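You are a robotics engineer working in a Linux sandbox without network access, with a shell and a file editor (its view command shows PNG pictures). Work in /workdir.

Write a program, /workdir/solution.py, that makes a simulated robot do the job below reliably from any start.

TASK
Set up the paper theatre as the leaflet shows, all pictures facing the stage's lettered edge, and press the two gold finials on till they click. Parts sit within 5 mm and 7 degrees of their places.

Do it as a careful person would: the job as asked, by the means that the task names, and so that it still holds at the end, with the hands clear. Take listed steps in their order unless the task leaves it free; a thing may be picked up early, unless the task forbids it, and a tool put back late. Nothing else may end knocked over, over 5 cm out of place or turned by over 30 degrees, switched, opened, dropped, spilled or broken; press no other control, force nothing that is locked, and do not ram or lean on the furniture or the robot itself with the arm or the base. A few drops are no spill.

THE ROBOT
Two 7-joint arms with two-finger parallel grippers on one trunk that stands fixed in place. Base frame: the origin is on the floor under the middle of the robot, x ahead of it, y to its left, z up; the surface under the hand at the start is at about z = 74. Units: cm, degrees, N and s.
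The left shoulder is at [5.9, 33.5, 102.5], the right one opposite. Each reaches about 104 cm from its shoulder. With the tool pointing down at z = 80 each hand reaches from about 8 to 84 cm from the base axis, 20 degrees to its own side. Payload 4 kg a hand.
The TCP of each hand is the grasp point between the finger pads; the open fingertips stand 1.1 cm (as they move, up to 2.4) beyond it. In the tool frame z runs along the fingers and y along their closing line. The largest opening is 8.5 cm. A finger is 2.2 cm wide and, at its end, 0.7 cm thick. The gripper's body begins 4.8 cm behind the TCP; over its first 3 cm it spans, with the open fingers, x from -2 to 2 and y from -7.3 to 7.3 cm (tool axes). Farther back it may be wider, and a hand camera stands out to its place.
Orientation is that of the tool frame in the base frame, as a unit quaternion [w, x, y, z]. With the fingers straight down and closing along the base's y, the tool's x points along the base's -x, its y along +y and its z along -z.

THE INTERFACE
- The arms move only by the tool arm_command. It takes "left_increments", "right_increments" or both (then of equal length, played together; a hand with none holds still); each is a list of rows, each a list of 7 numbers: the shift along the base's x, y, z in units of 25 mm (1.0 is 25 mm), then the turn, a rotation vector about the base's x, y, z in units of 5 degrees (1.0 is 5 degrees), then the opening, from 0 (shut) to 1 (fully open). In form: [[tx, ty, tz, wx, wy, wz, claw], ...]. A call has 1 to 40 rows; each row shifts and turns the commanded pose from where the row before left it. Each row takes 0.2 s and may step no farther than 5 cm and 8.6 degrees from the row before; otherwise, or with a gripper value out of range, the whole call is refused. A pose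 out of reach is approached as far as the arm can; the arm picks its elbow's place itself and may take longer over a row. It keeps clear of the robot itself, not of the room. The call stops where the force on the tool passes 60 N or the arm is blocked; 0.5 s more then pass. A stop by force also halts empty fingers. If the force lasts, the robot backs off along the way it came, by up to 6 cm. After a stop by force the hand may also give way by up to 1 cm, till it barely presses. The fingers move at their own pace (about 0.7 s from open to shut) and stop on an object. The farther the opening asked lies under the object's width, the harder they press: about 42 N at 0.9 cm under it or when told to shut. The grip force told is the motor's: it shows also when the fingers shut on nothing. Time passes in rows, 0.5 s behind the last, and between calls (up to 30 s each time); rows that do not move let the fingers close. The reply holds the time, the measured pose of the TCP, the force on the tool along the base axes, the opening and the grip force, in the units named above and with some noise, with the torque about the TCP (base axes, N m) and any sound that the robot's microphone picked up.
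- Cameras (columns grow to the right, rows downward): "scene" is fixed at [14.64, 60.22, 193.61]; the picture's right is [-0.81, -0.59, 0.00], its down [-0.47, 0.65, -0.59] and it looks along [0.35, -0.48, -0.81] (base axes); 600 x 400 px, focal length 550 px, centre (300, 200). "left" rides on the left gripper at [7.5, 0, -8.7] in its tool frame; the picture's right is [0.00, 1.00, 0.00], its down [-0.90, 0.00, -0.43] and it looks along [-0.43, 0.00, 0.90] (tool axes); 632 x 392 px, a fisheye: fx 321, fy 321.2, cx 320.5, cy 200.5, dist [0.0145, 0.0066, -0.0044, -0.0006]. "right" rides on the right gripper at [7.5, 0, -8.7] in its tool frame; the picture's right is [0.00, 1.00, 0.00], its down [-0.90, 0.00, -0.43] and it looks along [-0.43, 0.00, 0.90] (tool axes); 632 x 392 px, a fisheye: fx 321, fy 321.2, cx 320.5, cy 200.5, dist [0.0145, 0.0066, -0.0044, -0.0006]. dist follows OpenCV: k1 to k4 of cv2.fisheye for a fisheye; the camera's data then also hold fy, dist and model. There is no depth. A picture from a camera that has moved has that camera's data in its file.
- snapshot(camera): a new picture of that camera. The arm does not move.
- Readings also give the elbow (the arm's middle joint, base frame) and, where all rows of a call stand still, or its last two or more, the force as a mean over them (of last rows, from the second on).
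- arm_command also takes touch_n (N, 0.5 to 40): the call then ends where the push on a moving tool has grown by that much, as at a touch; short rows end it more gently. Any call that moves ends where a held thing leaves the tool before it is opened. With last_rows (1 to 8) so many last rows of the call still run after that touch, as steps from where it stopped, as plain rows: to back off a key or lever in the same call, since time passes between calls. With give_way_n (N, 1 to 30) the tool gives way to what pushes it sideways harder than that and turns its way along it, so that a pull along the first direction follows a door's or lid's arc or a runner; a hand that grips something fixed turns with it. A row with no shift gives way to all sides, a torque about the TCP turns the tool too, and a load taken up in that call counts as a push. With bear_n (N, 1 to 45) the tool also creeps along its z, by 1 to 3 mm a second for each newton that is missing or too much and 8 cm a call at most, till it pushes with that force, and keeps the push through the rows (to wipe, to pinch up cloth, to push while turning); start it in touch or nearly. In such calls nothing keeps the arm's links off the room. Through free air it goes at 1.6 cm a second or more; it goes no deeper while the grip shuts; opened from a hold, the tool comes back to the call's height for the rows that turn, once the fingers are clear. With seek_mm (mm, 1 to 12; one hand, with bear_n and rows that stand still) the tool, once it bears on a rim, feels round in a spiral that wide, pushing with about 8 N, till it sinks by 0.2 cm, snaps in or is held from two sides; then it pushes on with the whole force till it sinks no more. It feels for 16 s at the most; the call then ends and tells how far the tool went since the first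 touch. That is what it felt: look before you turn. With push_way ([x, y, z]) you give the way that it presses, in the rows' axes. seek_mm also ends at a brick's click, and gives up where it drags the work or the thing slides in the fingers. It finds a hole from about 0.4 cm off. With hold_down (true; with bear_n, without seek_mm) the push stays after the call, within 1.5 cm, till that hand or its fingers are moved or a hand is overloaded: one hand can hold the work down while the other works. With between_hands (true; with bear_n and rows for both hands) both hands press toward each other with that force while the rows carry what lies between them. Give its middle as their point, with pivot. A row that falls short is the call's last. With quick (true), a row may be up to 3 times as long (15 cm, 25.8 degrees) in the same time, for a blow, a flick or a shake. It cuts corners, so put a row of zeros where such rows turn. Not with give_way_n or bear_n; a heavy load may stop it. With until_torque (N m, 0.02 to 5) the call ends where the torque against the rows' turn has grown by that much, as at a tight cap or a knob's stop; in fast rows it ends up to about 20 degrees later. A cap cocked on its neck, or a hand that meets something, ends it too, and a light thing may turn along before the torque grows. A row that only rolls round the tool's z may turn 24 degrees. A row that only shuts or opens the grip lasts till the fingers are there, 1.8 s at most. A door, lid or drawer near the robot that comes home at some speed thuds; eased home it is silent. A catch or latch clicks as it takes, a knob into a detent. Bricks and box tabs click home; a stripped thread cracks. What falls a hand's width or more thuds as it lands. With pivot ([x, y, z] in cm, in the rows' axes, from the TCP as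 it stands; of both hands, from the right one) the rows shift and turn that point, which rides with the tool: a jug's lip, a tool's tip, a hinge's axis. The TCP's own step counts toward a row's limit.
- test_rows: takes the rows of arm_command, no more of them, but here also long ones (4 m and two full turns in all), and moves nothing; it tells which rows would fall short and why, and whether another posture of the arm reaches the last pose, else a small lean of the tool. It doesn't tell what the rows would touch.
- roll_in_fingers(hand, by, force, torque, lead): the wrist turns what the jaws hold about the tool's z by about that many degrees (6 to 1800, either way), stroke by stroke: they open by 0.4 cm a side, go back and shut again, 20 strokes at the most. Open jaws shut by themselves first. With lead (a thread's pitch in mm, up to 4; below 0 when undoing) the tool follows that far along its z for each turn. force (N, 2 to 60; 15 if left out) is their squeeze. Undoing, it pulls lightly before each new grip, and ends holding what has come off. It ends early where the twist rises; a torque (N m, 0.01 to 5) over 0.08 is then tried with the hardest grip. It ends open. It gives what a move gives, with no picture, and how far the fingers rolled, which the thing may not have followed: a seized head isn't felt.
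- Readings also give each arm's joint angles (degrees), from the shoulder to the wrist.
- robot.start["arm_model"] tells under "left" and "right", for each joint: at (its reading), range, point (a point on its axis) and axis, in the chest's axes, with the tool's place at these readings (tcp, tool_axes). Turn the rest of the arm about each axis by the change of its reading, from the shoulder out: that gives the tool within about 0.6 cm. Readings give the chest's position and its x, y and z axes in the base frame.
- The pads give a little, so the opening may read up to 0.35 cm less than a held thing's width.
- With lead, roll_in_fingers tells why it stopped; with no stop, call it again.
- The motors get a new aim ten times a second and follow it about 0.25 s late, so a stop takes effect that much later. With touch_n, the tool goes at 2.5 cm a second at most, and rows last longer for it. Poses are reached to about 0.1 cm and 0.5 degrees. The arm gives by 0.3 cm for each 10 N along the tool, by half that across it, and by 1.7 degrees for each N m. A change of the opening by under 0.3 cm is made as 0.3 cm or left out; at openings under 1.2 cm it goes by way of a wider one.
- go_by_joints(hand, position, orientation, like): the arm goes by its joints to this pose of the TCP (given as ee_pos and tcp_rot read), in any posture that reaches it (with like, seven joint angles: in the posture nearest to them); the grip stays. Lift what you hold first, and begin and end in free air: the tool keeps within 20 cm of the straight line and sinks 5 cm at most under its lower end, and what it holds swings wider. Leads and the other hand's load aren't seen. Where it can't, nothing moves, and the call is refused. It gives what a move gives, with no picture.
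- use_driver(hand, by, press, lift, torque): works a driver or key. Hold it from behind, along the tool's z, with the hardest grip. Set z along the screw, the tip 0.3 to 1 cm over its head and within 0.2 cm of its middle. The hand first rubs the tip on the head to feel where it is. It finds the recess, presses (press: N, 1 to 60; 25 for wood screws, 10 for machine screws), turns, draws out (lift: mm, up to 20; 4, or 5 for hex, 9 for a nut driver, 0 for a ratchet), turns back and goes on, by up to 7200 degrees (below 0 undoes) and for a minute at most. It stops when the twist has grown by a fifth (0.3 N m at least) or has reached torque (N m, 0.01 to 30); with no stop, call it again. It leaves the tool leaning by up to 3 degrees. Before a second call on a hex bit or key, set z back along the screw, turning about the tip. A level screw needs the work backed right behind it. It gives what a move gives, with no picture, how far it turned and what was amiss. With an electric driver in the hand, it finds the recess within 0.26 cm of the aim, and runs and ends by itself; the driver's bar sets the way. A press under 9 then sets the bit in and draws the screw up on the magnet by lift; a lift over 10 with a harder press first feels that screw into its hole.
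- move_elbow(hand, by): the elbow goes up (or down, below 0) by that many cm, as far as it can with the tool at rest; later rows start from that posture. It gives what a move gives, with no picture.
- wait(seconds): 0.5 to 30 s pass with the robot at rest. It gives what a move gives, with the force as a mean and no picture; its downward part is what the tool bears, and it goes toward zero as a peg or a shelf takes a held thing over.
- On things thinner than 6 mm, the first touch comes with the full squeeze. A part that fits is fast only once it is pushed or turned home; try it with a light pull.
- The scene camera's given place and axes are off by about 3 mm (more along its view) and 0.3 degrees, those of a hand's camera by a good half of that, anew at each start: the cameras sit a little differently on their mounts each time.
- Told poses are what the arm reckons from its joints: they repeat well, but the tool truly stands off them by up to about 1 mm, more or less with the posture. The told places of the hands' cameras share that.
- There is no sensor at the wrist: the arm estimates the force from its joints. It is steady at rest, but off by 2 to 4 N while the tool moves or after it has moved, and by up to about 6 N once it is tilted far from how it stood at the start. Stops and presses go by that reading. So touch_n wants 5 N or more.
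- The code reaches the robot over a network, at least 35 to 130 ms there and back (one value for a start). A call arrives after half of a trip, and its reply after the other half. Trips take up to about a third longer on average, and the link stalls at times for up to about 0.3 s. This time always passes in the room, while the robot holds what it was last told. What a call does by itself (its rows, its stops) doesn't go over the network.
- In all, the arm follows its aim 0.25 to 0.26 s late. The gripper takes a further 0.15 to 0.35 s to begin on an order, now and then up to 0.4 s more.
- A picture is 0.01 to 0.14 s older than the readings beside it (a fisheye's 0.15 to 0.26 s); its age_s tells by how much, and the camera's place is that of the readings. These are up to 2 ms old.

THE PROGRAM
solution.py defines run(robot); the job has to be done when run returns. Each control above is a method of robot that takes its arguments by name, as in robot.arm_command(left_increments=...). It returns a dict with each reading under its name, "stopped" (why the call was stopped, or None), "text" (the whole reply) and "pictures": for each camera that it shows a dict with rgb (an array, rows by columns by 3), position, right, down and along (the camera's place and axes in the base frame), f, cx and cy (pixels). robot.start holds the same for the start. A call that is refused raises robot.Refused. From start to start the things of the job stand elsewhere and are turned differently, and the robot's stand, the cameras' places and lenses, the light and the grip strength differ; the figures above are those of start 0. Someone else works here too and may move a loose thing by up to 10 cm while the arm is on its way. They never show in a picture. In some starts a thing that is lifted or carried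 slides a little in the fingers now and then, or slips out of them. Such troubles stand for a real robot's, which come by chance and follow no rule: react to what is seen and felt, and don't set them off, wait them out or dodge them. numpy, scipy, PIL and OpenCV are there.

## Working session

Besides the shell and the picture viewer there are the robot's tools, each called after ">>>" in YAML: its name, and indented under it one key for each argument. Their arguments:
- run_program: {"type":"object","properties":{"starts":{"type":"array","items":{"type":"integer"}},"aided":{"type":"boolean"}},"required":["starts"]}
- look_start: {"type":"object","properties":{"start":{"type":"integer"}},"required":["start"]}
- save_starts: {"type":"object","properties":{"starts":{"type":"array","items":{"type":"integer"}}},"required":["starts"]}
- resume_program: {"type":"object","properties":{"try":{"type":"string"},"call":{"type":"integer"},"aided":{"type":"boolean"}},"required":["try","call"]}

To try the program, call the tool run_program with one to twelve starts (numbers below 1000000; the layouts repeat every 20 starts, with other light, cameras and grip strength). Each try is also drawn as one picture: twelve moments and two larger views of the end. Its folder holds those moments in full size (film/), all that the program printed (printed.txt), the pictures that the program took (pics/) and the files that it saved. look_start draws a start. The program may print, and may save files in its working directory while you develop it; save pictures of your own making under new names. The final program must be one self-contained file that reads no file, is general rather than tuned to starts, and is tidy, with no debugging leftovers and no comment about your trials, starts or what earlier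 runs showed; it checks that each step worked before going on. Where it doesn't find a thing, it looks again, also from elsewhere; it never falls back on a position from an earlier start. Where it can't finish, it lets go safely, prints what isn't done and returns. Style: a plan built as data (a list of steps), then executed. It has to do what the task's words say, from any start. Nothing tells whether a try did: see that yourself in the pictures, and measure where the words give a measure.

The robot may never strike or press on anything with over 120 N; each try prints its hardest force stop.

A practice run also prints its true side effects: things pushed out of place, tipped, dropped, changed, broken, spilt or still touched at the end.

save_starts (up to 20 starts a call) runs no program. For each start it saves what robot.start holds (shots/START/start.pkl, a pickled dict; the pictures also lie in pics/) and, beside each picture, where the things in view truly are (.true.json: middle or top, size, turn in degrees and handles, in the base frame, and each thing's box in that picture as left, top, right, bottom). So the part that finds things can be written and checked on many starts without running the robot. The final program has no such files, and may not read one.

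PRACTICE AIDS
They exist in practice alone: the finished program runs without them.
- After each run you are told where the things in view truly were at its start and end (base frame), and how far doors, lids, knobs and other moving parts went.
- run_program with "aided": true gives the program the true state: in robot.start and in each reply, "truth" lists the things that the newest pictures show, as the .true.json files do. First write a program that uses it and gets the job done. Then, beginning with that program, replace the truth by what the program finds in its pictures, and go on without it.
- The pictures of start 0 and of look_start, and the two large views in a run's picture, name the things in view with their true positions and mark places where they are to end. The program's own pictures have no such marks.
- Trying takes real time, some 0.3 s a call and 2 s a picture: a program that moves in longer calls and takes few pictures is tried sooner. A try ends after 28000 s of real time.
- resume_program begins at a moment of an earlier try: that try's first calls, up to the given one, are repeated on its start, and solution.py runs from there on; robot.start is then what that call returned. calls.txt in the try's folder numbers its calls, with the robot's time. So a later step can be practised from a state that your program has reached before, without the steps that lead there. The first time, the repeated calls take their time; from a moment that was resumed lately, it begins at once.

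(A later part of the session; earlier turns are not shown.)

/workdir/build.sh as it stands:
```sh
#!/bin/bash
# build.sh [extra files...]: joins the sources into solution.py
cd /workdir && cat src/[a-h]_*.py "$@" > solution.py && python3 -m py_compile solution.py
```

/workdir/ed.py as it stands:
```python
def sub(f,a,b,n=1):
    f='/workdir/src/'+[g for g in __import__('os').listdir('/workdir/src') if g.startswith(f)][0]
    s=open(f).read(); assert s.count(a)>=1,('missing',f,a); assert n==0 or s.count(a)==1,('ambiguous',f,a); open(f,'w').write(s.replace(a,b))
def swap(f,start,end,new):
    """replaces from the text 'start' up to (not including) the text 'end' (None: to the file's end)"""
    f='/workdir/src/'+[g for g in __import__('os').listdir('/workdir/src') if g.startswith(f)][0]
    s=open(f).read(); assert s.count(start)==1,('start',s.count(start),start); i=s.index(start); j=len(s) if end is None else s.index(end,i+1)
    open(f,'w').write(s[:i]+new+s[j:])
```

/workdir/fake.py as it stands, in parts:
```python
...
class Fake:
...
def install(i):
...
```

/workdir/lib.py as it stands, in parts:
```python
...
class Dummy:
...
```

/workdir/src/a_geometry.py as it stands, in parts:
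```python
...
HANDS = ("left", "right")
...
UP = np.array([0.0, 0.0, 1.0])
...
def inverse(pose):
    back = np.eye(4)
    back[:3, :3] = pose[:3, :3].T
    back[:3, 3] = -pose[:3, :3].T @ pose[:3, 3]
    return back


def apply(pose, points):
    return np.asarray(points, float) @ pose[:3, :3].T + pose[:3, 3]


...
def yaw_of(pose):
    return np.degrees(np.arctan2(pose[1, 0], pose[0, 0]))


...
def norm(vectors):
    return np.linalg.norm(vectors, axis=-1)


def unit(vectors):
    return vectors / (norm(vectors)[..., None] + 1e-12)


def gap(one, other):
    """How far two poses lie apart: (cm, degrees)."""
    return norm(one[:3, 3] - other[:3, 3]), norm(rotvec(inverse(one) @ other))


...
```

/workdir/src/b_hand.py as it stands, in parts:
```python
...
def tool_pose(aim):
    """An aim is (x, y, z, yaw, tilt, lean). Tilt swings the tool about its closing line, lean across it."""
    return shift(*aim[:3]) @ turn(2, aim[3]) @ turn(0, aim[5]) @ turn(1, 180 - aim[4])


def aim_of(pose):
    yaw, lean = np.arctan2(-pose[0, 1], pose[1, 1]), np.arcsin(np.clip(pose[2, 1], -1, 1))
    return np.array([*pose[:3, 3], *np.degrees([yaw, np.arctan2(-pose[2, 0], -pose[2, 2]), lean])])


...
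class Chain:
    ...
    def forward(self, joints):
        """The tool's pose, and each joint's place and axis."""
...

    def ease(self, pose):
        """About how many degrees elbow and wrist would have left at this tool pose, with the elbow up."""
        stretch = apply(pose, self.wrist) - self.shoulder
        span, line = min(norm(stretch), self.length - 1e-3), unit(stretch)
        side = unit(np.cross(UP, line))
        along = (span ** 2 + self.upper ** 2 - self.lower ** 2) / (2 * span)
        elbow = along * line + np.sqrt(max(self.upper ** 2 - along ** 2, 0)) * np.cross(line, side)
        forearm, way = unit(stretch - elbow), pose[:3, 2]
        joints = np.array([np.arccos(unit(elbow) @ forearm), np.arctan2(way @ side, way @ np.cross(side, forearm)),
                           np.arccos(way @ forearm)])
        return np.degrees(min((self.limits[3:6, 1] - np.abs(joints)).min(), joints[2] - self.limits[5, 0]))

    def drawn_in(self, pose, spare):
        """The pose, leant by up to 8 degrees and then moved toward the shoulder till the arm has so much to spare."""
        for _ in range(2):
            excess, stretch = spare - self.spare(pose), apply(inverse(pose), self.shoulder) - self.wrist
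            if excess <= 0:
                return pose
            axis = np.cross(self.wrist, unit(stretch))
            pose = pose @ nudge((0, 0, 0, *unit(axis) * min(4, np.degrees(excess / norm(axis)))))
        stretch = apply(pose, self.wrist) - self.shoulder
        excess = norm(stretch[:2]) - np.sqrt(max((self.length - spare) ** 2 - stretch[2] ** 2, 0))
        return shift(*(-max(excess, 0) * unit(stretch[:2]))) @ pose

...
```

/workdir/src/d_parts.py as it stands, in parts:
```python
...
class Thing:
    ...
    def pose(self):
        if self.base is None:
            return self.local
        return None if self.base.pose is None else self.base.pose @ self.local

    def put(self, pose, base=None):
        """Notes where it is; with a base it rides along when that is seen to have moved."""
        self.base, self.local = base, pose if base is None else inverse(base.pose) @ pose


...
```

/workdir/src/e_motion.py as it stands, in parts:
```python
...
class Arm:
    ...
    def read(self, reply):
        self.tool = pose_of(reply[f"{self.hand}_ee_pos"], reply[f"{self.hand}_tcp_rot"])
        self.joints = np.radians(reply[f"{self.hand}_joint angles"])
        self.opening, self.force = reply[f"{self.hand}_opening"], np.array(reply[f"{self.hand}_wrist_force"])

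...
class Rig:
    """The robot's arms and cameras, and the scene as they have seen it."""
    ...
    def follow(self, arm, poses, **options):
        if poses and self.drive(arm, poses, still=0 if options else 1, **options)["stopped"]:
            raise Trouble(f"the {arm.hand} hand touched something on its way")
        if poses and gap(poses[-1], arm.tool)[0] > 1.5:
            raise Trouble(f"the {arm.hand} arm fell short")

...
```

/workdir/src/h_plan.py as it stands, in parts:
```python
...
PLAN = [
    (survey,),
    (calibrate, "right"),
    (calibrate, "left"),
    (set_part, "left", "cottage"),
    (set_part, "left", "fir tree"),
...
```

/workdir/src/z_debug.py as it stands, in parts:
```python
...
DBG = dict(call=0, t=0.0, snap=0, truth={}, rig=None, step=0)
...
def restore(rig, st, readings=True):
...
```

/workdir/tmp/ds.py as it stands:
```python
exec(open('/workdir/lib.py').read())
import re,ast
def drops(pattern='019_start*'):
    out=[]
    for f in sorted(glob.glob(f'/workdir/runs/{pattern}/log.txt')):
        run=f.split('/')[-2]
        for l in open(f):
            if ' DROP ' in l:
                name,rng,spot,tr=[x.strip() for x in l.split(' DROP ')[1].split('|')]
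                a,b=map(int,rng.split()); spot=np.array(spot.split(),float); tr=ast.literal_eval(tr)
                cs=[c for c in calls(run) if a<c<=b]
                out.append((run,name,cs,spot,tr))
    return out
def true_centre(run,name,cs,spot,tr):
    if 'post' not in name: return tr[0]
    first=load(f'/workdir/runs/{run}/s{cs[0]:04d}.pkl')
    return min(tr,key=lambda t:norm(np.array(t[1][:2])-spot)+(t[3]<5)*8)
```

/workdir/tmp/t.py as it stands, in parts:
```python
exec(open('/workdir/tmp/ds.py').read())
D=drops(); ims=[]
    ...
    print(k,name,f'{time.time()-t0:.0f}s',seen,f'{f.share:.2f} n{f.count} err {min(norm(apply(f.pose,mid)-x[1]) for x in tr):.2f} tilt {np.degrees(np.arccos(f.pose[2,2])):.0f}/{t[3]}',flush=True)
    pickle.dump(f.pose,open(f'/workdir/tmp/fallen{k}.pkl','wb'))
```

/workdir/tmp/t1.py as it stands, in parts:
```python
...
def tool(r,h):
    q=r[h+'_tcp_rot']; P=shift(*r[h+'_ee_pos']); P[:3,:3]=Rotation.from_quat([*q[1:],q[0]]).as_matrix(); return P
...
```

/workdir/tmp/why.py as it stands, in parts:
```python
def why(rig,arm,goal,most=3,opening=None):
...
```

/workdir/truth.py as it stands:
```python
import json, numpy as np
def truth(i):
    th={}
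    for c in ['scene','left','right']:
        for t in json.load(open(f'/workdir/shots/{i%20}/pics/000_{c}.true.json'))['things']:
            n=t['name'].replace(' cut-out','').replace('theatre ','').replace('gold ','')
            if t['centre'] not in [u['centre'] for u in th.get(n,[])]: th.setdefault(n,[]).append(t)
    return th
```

```bash
cd /workdir && cat > tmp/fk.py <<'EOF'
"""fake robot set to a saved state"""
import sys,os,re,ast
ARGS=sys.argv[1:]
exec(open('/workdir/fake.py').read().split("if __name__")[0])
exec(open('/workdir/src/z_debug.py').read().split("def state_of")[1].split("class Spy")[0].join(["def state_of",""]))
exec(open('/workdir/tmp/why.py').read())
def load(f): return pickle.load(open(f,'rb'))
def calls(run): return sorted(int(f[-8:-4]) for f in glob.glob(f'/workdir/runs/{run}/s[0-9]*.pkl'))
_seize=seize
def seize(rig,arm,part,hold):
    rig.robot.thick=hold.pinch or part.thickness; _seize(rig,arm,part,hold)
    print('     seize',arm.hand,aim_of(hold.take),'pinch',round(hold.pinch,1),'merit',round(hold.merit,1),'grip',aim_of(hold.grip))
pick_up=_shut
_mp=match_poses
def match_poses(edges,poses,views,*a,**k):
    if sys._getframe(1).f_code.co_name=='inspect_load':
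        held=sys._getframe(1).f_locals['held']; return -np.array([gap(p,held)[0]+gap(p,held)[1] for p in poses])
    return _mp(edges,poses,views,*a,**k)
_go=Rig.go
def go(self,arm,*goals):
    try: return _go(self,arm,*goals)
    except Trouble:
        if os.environ.get('WHY'):
            print('goals',len(goals))
            for g in goals[:int(os.environ['WHY'])]: why(self,arm,g,2)
        raise
Rig.go=go
def at(run,st):
    i=int(run.split('start')[1])%20
    install(i); R=Fake(i); R.start=load(f'/workdir/runs/{run}/first.pkl'); rig=Rig(R); restore(rig,st); R.info=''
    for h,a in rig.arms.items():
        R.P[h]=a.tool.copy(); R.q[h]=a.joints.copy(); R.r[h+'_opening']=a.opening; a.sent=a.tool
        R.r[h+'_ee_pos']=list(a.tool[:3,3]); R.r[h+'_tcp_rot']=list(np.roll(Rotation.from_matrix(a.tool[:3,:3]).as_quat(),1)); R.r[h+'_joint angles']=list(np.degrees(a.joints))
    return rig
def attempt(rig,f,*a):
    t0=time.time()
    try: f(rig,*a); print(f'     OK robot {rig.robot.t:.0f} cpu {time.time()-t0:.0f}',flush=True)
    except Trouble as e: print(f'     TROUBLE {e} robot {rig.robot.t:.0f} cpu {time.time()-t0:.0f}',[f.name for f in traceback.extract_tb(e.__traceback__)][1:],flush=True)
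EOF
cat > tmp/t3.py <<'EOF'
exec(open('/workdir/tmp/fk.py').read())
exec(open('/workdir/tmp/ds.py').read().split("import re,ast")[1])
D=drops()
for k in map(int,ARGS):
    f=f'/workdir/tmp/fallen{k}.pkl'
    if not os.path.exists(f): continue
    run,name,cs,spot,tr=D[k]; rig=at(run,load(f'/workdir/runs/{run}/s{cs[-1]:04d}.pkl')['state'])
    part=rig.scene.parts[name]; pose=load(f); part.put(None); part.lost_at=pose[:2,3]
    def find_fallen(rig,part): part.put(pose)
    print(k,run,name,pose[:3,3],'up',pose[:3,2],'front',-pose[:3,1],flush=True)
    attempt(rig,set_part,'left',name)
EOF
cat > tmp/t4.py <<'EOF'
exec(open('/workdir/tmp/fk.py').read())
for run,f in (('015_start104','step15_c0325'),('015_start104','step15_c0334'),('015_start104','step15_c0369'),('015_start106','step15_c0200')):
    rig=at(run,load(f'/workdir/runs/{run}/{f}.pkl')); print(run,f,'wall',rig.scene.wall,'stage',rig.scene.stage.pose[:3,3],yaw_of(rig.scene.stage.pose))
    attempt(rig,set_part,'right','arch'); print(rig.robot.info)
EOF
sed -n 498,530p runs/015_start104/log.txt | cut -c1-150; WHY=2 python3 tmp/t4.py
```

```text
[345   838] arm_ r 40  [  60.4    -6.26  107.23 -144.73    0.26   -0.32] F [ 2.4 -0.8  2.2] M [0.12 0.34 0.01] op 0.28 39.1  
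[346   844] arm_ r 26  [ 64.21  10.68  99.2  -18.34  29.93   0.02] F [ 2.6 -0.3  3.6] M [ 0.24  0.63 -0.19] op 0.28 38.6  
[347   844] snapshot right
[347   844] fit track slab share 0.56 n 478 moved [-0.12 -0.08  0.  ] [ 0.   0.  -1.3] at [62.8   3.12 77.  ] 160.5 
[348   846] arm_ r 4  [ 64.5   10.71  98.58 -19.93  30.02  -0.02] F [ 3.  -1.9  1.9] M [ 0.32  0.44 -0.13] op 0.28 38.9  
[349   846] arm_ r 1  [ 64.62  10.78  98.55 -19.93  30.02  -0.02] F [ 1.8 -1.9  0.8] M [ 0.21  0.28 -0.1 ] op 0.28 38.2  
[350   848] arm_ r 11 {'touch_n': 8} [ 64.66  10.81  98.16 -19.92  30.13  -0.  ] F [ 1.7 -0.9  3.2] M [ 0.2   0.34 -0.03] op 0.28 38.2 {'stopped in ro
[351   850] arm_ r 18 {'touch_n': 12} [ 64.65  10.8   98.16 -19.75  30.21   0.2 ] F [ 1.2 -0.5  2.2] M [ 0.21  0.06 -0.1 ] op 0.28 38.5 {'stopped in r
[352   851] arm_ r 2  [ 64.6   10.76  99.29 -19.74  29.96   0.16] F [ 3.3 -0.7  1.7] M [ 0.3   0.61 -0.12] op 0.28 38.3  
[353   855] arm_ r 16  [ 35.98 -10.05 101.     0.05  30.02  -0.25] F [ 1.4 -1.1  2.5] M [-0.01  0.25 -0.09] op 0.28 38.3  
[354   863] arm_ l 31  [ 39.99  -0.28 105.54 -75.48  40.1   -0.02] F [-1.2 -1.3  2. ] M [ 0.17 -0.18  0.13] op 8.53 0.1  
[355   863] snapshot left
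[355   863] fit measure arch share 0.70 n 146 moved [-0.06 -0.   -0.02] [ 0.   -0.24 -0.  ] at [ 37.01 -10.07  96.61] -179.9 [(355, [37.0, -10.0, 99.0
[356   871] arm_ l 31  [ 40.05  39.9  104.99  60.    -0.3    0.17] F [-2.4 -2.6  3. ] M [ 0.45 -0.43  0.04] op 8.53 0.2  
[357   874] arm_ r 13  [ 38.98 -36.1  104.99 -60.     0.1    0.06] F [-0.3  0.8  1.5] M [-0.13 -0.03 -0.21] op 0.28 38.8  
[358   876] arm_ l 7  [54.89 30.55 92.91 30.27 -0.17 -0.19] F [-1.2 -1.1  1.9] M [ 0.06 -0.16  0.19] op 8.53 0.0  
[359   876] snapshot left
[360   879] arm_ l 11  [47.87 13.08 92.95 30.27  0.    0.  ] F [-0.7 -1.7  2.1] M [ 0.15  0.02 -0.04] op 8.53 0.0  
[361   879] snapshot left
[361   879] fit track slab share 0.64 n 179 moved [ 0.04 -0.19  0.  ] [0.   0.   1.95] at [62.83  3.31 77.  ] 162.5 
[361   879] fit measure first post share 0.94 n 154 moved [-0.06  0.08  0.03] [-0.09 -0.24  0.  ] at [53.31 14.47 74.83] 162.5 [(361, [77.1, 6.7, 84.3
[362   882] arm_ l 10  [81.66 19.14 96.01  0.25 20.17  0.07] F [-1.1 -1.6  2.9] M [0.18 0.26 0.1 ] op 8.53 0.1  
[363   882] snapshot left
[364   885] arm_ l 11  [74.99  1.45 96.04  0.27 20.17  0.19] F [-1.2 -1.9  2.4] M [0.26 0.15 0.14] op 8.53 0.1  
[365   885] snapshot left
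[365   885] fit track slab share 0.67 n 119 moved [0.07 0.15 0.  ] [ 0.    0.   -0.56] at [62.72  3.19 77.  ] 161.9 
[365   885] fit measure second post share 0.95 n 157 moved [-0.03  0.15 -0.01] [-0.05 -0.23  0.  ] at [77.02  6.62 74.79] 161.9 [(365, [77.1, 6.7, 84.
[366   889] arm_ l 14  [ 39.99  39.95 105.06  60.16  -0.21  -0.14] F [-1.4 -1.6  3.8] M [ 0.1  -0.06 -0.12] op 8.53 0.0  
[366   889] TROUBLE the right hand has no free way
[367   896] arm_ l 10  [ 52.02  16.92 104.04   0.12   5.16   0.11] F [-0.3 -1.4  2.1] M [0.3  0.11 0.01] op 8.53 0.1  
[368   896] snapshot left
[369   896] snapshot scene
[369   896] fit gold_balls slab share 1.00 n 28 moved [-0.01 -0.19  0.02] [0. 0. 0.] at [ 61.79 -22.59  76.71] 0.0 
015_start104 step15_c0325 wall -57.5 stage [62.7  3.2 77. ] 162.43726188870002
     TROUBLE the right hand finds no grip for the arch robot 2 cpu 67 ['set_part', 'take', 'best_hold']

015_start104 step15_c0334 wall -58.0 stage [62.7  3.1 77. ] 161.83189983472468
     seize right [ 53.7 -36.5  81.2 -10.1  30.    0. ] pinch 0 merit 4.7 grip [  1.   -0.    4.4 180.   30.    0. ]
     OK robot 51 cpu 58
 | put [ 64.3  10.7  95.9 -18.4  30.    0. ] spare 4.7 room 2.00 J [ 61.  57.  39.  45.  -7.  69. 122.]
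015_start104 step15_c0369 wall -58.5 stage [62.7  3.1 77. ] 161.71106134134016
goals 30
from [ 46.    0.  105.   45.   30.3  -0. ] J [157. -33.  91. 104.  51.  52. 143.] clear 2.0 link 10.3 to [ 40.    0.   97.  105.   30.3  -0. ] clear 2.0 spare 26.1
  spin 60 False 2 97.0 room,link,roll [-27.   4.   1.] [158. -65.  79. 103.  52.  66. 202.]
  spin 60 False 6 105.0 room,link,roll [-28.   4.   1.] [158. -65.  79. 103.  52.  66. 202.]
  spin 60 True 6 105.0 room,link,roll [-28.   5.   4.] [158. -65.  79. 103.  52.  66. 202.]
  spin 60 True 6 105.0 room,link,roll [-28.   5.   4.] [158. -65.  79. 103.  52.  66. 202.]
  spin -300 False 2 97.0 room,link,roll [-42.   7.   4.] [192. -23. 167. 102. -31.  55. -81.]
  spin -300 False 6 105.0 room,link,roll [-42.   7.   4.] [192. -23. 167. 102. -31.  55. -81.]
  spin -300 True 6 107.0 room,link,roll [-42.  10.   8.] [194. -23. 170. 102. -32.  55. -80.]
  spin -300 True 6 105.0 room,link,roll [-44.  12.   9.] [194. -23. 170. 102. -32.  55. -80.]
from [ 46.    0.  105.   45.   30.3  -0. ] J [157. -33.  91. 104.  51.  52. 143.] clear 2.0 link 10.3 to [ 40.    0.   97.  120.   30.3  -0. ] clear 2.0 spare 22.4
  spin 75 False 2 97.0 room,link,roll [-44.   4.   1.] [162. -70.  77.  95.  50.  76. 219.]
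  spin 75 False 6 105.0 room,link,roll [-44.   4.   1.] [162. -70.  77.  96.  50.  76. 219.]
  spin 75 True 6 105.0 room,link,roll [-44.   7.   4.] [162. -70.  77.  96.  49.  76. 219.]
  spin 75 True 6 105.0 room,link,roll [-44.   7.   4.] [162. -70.  77.  95.  49.  76. 219.]
  spin -285 False 2 97.0 room,link,roll [-42.   7.   4.] [192. -28. 165.  94. -26.  64. -73.]
  spin -285 False 6 105.0 room,link,roll [-42.   7.   4.] [192. -28. 165.  95. -26.  64. -73.]
  spin -285 True 6 107.0 room,link,roll [-40.  10.   7.] [193. -27. 166.  94. -27.  64. -72.]
  spin -285 True 6 105.0 room,link,roll [-42.  12.   8.] [193. -27. 167.  94. -27.  64. -72.]
     TROUBLE the right hand has no free way robot 11 cpu 132 ['set_part', 'hand_over', 'go', 'go']

015_start106 step15_c0200 wall -62.5 stage [59.3 -0.3 77. ] 95.12517772315186
     seize right [ 64.3 -42.1  80.7 179.5  20.    0. ] pinch 0 merit 5.6 grip [-0.4  0.   3.9 -0.  20.   0. ]
     OK robot 35 cpu 4
 | put [67.1 -0.  95.4 95.1 20.   0. ] spare 3.7 room 2.00 J [  19.   55.   -3.   38.  -17.   82. -103.]
```

```bash
cd /workdir
cat > tmp/t.py <<'EOF'
exec(open('/workdir/lib.py').read())
rig=Rig(Dummy(0))
for h in HANDS:
    c=rig.arms[h].chain
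    print(np.degrees(c.limits).T)
    t,p,a=c.forward(np.zeros(7)); print(p.T); print(a.T); print(t)
    for q in ([0,30,0,60,0,80,0],[20,30,0,60,0,80,0],[0,30,0,60,20,80,0],[0,30,0,60,0,80,20]):
        t,p,a=c.forward(np.radians(q)); print(q,aim_of(t),p[3],p[5])
EOF
python3 tmp/t.py; sed -n 1,153p src/a_geometry.py | grep -n "^def \|^class \|^import\|^from"
```

```text
[[-175. -126. -175.    2. -175.    6. -175.]
 [ 175.  126.  175.  145.  175.  117.  175.]]
[[  5.99   5.99   5.99   5.98   5.98   5.98   5.98]
 [ 33.01  33.55  34.19  33.55  32.91  32.89  32.87]
 [ 89.64 102.48 123.52 144.55 165.4  175.99 192.73]]
[[ 0. -0. -0. -0. -0. -0.  0.]
 [ 0.  1.  0.  1. -0.  1.  0.]
 [-1.  0.  1.  0.  1. -0.  1.]]
[[ -1.     0.     0.     5.98]
 [ -0.    -1.     0.    32.87]
 [  0.     0.     1.   206.94]
 [  0.     0.     0.     1.  ]]
[0, 30, 0, 60, 0, 80, 0] [  63.84   32.89  108.44 -179.98  -10.     -0.  ] [ 27.02  33.56 138.92] [ 58.46  32.91 138.92]
[20, 30, 0, 60, 0, 80, 0] [ 60.31  13.11 108.44 160.02 -10.    -0.  ] [ 25.94  26.33 138.92] [ 55.26  14.97 138.92]
[0, 30, 0, 60, 20, 80, 0] [  63.84   43.32  110.27 -179.98  -10.    -20.  ] [ 27.02  33.56 138.92] [ 58.46  32.91 138.91]
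[0, 30, 0, 60, 0, 80, 20] [ 63.84  32.89 108.44 160.3   -9.41  -3.41] [ 27.02  33.56 138.92] [ 58.46  32.91 138.92]
[[-175. -126. -175.    2. -175.    6. -175.]
 [ 175.  126.  175.  145.  175.  117.  175.]]
[[  6.01   6.02   6.02   6.01   6.02   6.02   6.02]
 [-32.99 -33.53 -34.16 -33.52 -32.88 -32.86 -32.85]
 [ 89.64 102.48 123.52 144.56 165.41 176.   192.75]]
[[ 0. -0. -0. -0. -0. -0.  0.]
 [ 0.  1.  0.  1. -0.  1. -0.]
 [ 1. -0. -1. -0. -1. -0. -1.]]
[[ -1.     0.    -0.     6.02]
 [ -0.    -1.     0.   -32.85]
 [ -0.     0.     1.   206.95]
 [  0.     0.     0.     1.  ]]
[0, 30, 0, 60, 0, 80, 0] [  63.86  -32.82  108.44 -179.98  -10.     -0.01] [ 27.05 -33.52 138.92] [ 58.49 -32.84 138.92]
[20, 30, 0, 60, 0, 80, 0] [  60.32  -13.04  108.44 -159.98  -10.     -0.01] [ 25.97 -26.29 138.92] [ 55.27 -14.9  138.92]
[0, 30, 0, 60, 20, 80, 0] [  63.87  -43.25  110.27 -179.98  -10.01   19.99] [ 27.05 -33.52 138.92] [ 58.49 -32.84 138.92]
[0, 30, 0, 60, 0, 80, 20] [  63.86  -32.82  108.44 -160.26   -9.41    3.4 ] [ 27.05 -33.52 138.92] [ 58.49 -32.84 138.92]
6:from collections import namedtuple
7:from contextlib import suppress
8:from functools import cache, partial
9:from heapq import heappop, heappush
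10:from itertools import islice, product
12:import cv2
13:import numpy as np
14:from scipy.optimize import least_squares
15:from scipy.spatial.transform import Rotation
22:class Trouble(Exception):
26:class Unseen(Trouble):
32:def turn(axis, degrees):
41:def shift(x=0.0, y=0.0, z=0.0):
47:def placed(x, y, z, yaw=0.0):
51:def raised(pose, height):
55:def nudge(six):
62:def inverse(pose):
69:def apply(pose, points):
73:def rotvec(matrix):
77:def yaw_of(pose):
81:def wrap(degrees):
85:def norm(vectors):
89:def unit(vectors):
93:def gap(one, other):
98:def between(one, other, share):
103:class Boxes:
```

```bash
cd /workdir && cat > tmp/e.py <<'EOF'
from ed import *
swap('b','    def ease(self, pose):','    def drawn_in(','''    def bends(self, pose):
        """About how the joints but the last would stand at this tool pose, with the elbow up."""
        stretch = apply(pose, self.wrist) - self.shoulder
        span, line = min(norm(stretch), self.length - 1e-3), unit(stretch)
        side = unit(np.cross(UP, line))
        along = (span ** 2 + self.upper ** 2 - self.lower ** 2) / (2 * span)
        elbow = along * line + np.sqrt(max(self.upper ** 2 - along ** 2, 0)) * np.cross(line, side)
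        forearm, way, sense = unit(stretch - elbow), pose[:3, 2], self.axes[0, 2]
        return np.array([sense * np.arctan2(line[1], line[0]), np.arctan2(elbow @ np.cross(side, UP), elbow[2]), 0,
                         np.arccos(unit(elbow) @ forearm), -sense * np.arctan2(way @ side, way @ np.cross(side, forearm)),
                         np.arccos(way @ forearm), 0])

    def ease(self, pose):
        """About how many degrees elbow and wrist would have left at this tool pose, with the elbow up."""
        joints = self.bends(pose)[3:6]
        return np.degrees(min((self.limits[3:6, 1] - np.abs(joints)).min(), joints[2] - self.limits[5, 0]))

    def posture(self, pose):
        """The joints at this tool pose with the elbow up, or None."""
        joints = self.bends(pose)
        joints[6] = -self.roll_sense * np.radians(yaw_of(inverse(self.forward(joints)[0]) @ pose))
        return self.follow(joints, pose)[0]

''')
EOF
PYTHONPATH=$PYTHONPATH:/workdir python3 tmp/e.py; cat > tmp/t.py <<'EOF'
exec(open('/workdir/lib.py').read())
rig=Rig(Dummy(0))
for h in HANDS:
    c=rig.arms[h].chain
    for q in ([0,30,0,60,0,80,0],[20,-10,0,90,40,80,100],[-30,30,0,60,-120,50,-150]):
        t,p,a=c.forward(np.radians(q)); print(q,np.degrees(c.bends(t)).round(),np.degrees(c.posture(t)).round())
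EOF
python3 tmp/t.py
cat > tmp/x5.py <<'EOF'

def leaps(rig):
    arm = rig.arms['right']
    rig.go(rig.arms['left'], tool_pose((38, 40, 108, 60, 0, 0)))
    for aim in ((40, -30, 108, -60, 0, 0), (40, -30, 108, -90, 0, 0), (40, -30, 108, 60, 0, 0), (60, -5, 108, 90, 0, 0), (42, -7, 105, 105, 90, 30), (39, -36, 105, -60, 0, 0),
                (68, -30, 108, 180, -10, 0), (45, 5, 106, -20, 30, 0), (39, -36, 105, -60, 0, 0)):
        goal = tool_pose(aim); q = arm.chain.posture(goal); q0 = arm.joints; t0 = DBG['t']
        path = np.array([arm.chain.forward(x)[0][:3, 3] for x in np.linspace(q0, q, 30)])
        line = unit(path[-1] - path[0]); off = norm(np.cross(path - path[0], line)).max() if norm(path[-1] - path[0]) > 1 else norm(path - path[0]).max()
        try:
            rep = rig.robot.go_by_joints(hand='right', position=goal[:3, 3].tolist(), orientation=np.roll(Rotation.from_matrix(goal[:3, :3]).as_quat(), 1).tolist(), like=np.degrees(q).tolist())
            arm.read(rep); arm.sent = arm.tool
            print(aim, 'dq', np.degrees(q - q0).round(), f"len {norm(np.diff(path, axis=0)).sum():.0f} off {off:.0f} sink {min(path[0, 2], path[-1, 2]) - path[:, 2].min():.1f} t {DBG['t'] - t0:.1f} err", np.round(gap(arm.tool, goal), 2), np.degrees(arm.joints - q).round(), rep['stopped'])
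            if aim[3] == 60: print(rep['text'][:300])
        except rig.robot.Refused as e:
            print(aim, 'dq', np.degrees(q - q0).round(), f"off {off:.0f} sink {min(path[0, 2], path[-1, 2]) - path[:, 2].min():.1f}", 'REFUSED', e)
PLAN[:] = [(leaps,)]
EOF
./build.sh src/z_debug.py tmp/x5.py
```

```text
[0, 30, 0, 60, 0, 80, 0] [ 1. 30.  0. 60.  0. 80.  0.] [ 0. 30.  0. 60. -0. 80.  0.]
[20, -10, 0, 90, 40, 80, 100] [ 21. -10.   0.  90.  40.  81.   0.] [ 21. -10.   1.  90.  40.  80. 100.]
[-30, 30, 0, 60, -120, 50, -150] [ -29.   30.    0.   60. -120.   49.    0.] [ -30.   30.    0.   60. -120.   50. -150.]
[0, 30, 0, 60, 0, 80, 0] [ 1. 30.  0. 60.  0. 80.  0.] [ 0. 30.  0. 60. -0. 80.  0.]
[20, -10, 0, 90, 40, 80, 100] [ 21. -10.   0.  90.  40.  81.   0.] [ 21. -10.   1.  90.  40.  80. 100.]
[-30, 30, 0, 60, -120, 50, -150] [ -29.   30.    0.   60. -120.   50.    0.] [ -30.   30.    0.   60. -120.   50. -150.]
```

>>> run_program:
  starts: [0]
  aided: true

```text
start 0: the program ran to its end; ended at 52 s after 10 calls; force stops 0; side effects: none; picture: runs/020_start0/film.png
truly, at the start (base frame, cm): theatre stage middle [62.5, -2.2, 75.5], turned 176.0 degrees; sky backdrop cut-out middle [72.8, 27.1, 82.6], turned -86.0 degrees; apple tree cut-out middle [73.7, -29.7, 80.7], turned -109.0 degrees; cottage cut-out middle [65.3, 20.0, 79.5], turned -86.0 degrees; fir tree cut-out middle [64.5, 31.0, 80.8], turned -86.0 degrees; pink flower cut-out middle [65.8, -27.0, 78.9], turned -109.0 degrees; sunflower cut-out middle [57.6, 28.9, 78.9], turned -86.0 degrees; tulip cut-out middle [58.4, 18.5, 78.8], turned -86.0 degrees; toadstool cut-out middle [51.2, 21.4, 77.2], turned -86.0 degrees; snail cut-out middle [57.8, -24.2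, 77.1], turned -109.0 degrees; theatre post middle [72.2, -38.8, 83.9], turned -109.0 degrees; theatre post middle [65.6, -36.5, 83.9], turned -109.0 degrees; theatre arch middle [59.8, -42.7, 79.1], turned 161.0 degrees; gold finial middle [78.1, -31.6, 76.6], turned -38.0 degrees; gold finial middle [66.3, -52.6, 75.2], turned -74.0 degrees; slotted scenery board middle [61.8, 26.3, 74.8], turned -86.0 degrees
truly, at the end (base frame, cm): theatre stage middle [62.5, -2.2, 75.5], turned 176.0 degrees; sky backdrop cut-out middle [72.8, 27.1, 82.6], turned -86.0 degrees; apple tree cut-out middle [73.7, -29.7, 80.7], turned -109.0 degrees; cottage cut-out middle [65.3, 20.0, 79.5], turned -86.0 degrees; fir tree cut-out middle [64.5, 31.0, 80.8], turned -86.0 degrees; pink flower cut-out middle [65.8, -27.0, 78.9], turned -109.0 degrees; sunflower cut-out middle [57.6, 28.9, 78.9], turned -86.0 degrees; tulip cut-out middle [58.4, 18.5, 78.8], turned -86.0 degrees; toadstool cut-out middle [51.2, 21.4, 77.2], turned -86.0 degrees; snail cut-out middle [57.8, -24.2, 77.1], turned -109.0 degrees; theatre post middle [72.2, -38.8, 83.9], turned -109.0 degrees; theatre post middle [65.6, -36.5, 83.9], turned -109.0 degrees; theatre arch middle [59.8, -42.7, 79.1], turned 161.0 degrees; gold finial middle [78.1, -31.6, 76.6], turned -38.0 degrees; gold finial middle [66.3, -52.6, 75.2], turned -74.0 degrees; arch parts board middle [62.5, -34.8, 75.4], turned -109.0 degrees
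(40, -30, 108, -60, 0, 0) dq [ 16. -13.  47.  10. -12.  -3. -30.] len 13 off 1 sink 0.6 t 2.8 err [0.04 0.28] [-2. -0. -3.  0.  0. -0. -0.] None
(40, -30, 108, -90, 0, 0) dq [  2.   0.   3.  -0.  -0.   0. -30.] len 0 off 0 sink 0.0 t 2.3 err [0.05 0.3 ] [-1.  0. -1. -0.  0. -0. -0.] None
(40, -30, 108, 60, 0, 0) dq [   1.   -0.    1.    0.   -0.    0. -210.] len 0 off 0 sink 0.0 t 11.2 err [0.06 0.25] [ 0.  0. -0. -0.  0. -0. -0.] None
time: 19.2
left_ee_pos: [37.97, 39.95, 107.97]
left_tcp_rot: [0.002, -0.499, 0.866, 0.001]
left_wrist_force: [-1.4, -2.3, -1.3]
left_moment: [0.32, -0.11, -0.01]
left_opening: 8.51
left_grasp_force: 0.1
left_joint angles: [-38.5, 3.5, -27.7, 97.1, 1.8, 79.7, 130.5]
left_elbow: [7.41, 34.91, 144.5]
r
(60, -5, 108, 90, 0, 0) dq [ 22.  42.  -0. -65.  -0.  23.   8.] len 34 off 4 sink 0.0 t 3.6 err [0.02 0.3 ] [-0.  0. -1. -1.  1.  0. -1.] None
(42, -7, 105, 105, 90, 30) dq [-32.  -2.   2.  77. -73.  -4.  61.] off 6 sink 5.6 REFUSED it found no way there; nothing moved
(39, -36, 105, -60, 0, 0) dq [-32. -42.   2.  71.  -1. -29. 243.] len 40 off 6 sink 0.0 t 13.0 err [0.05 0.23] [-4.  0. -4. -0.  0.  0. -0.] None
(68, -30, 108, 180, -10, 0) dq [  12.   33.    3.  -53.    1.   10. -128.] len 30 off 2 sink 0.0 t 7.1 err [0.09 0.12] [ 1.  0.  1. -0. -1.  0.  0.] None
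(45, 5, 106, -20, 30, 0) dq [ 57. -10.  -1.  28.  31. -11.  94.] len 43 off 4 sink 0.1 t 5.5 err [0.05 0.11] [-1.  0. -3.  0.  1.  0. -1.] None
(39, -36, 105, -60, 0, 0) dq [-64. -23.   3.  26. -32.   0.  35.] len 44 off 6 sink 0.0 t 3.6 err [0.02 0.28] [ 6. -0.  6.  0. -0.  0.  0.] None
[  9    52] END cpu 1
```

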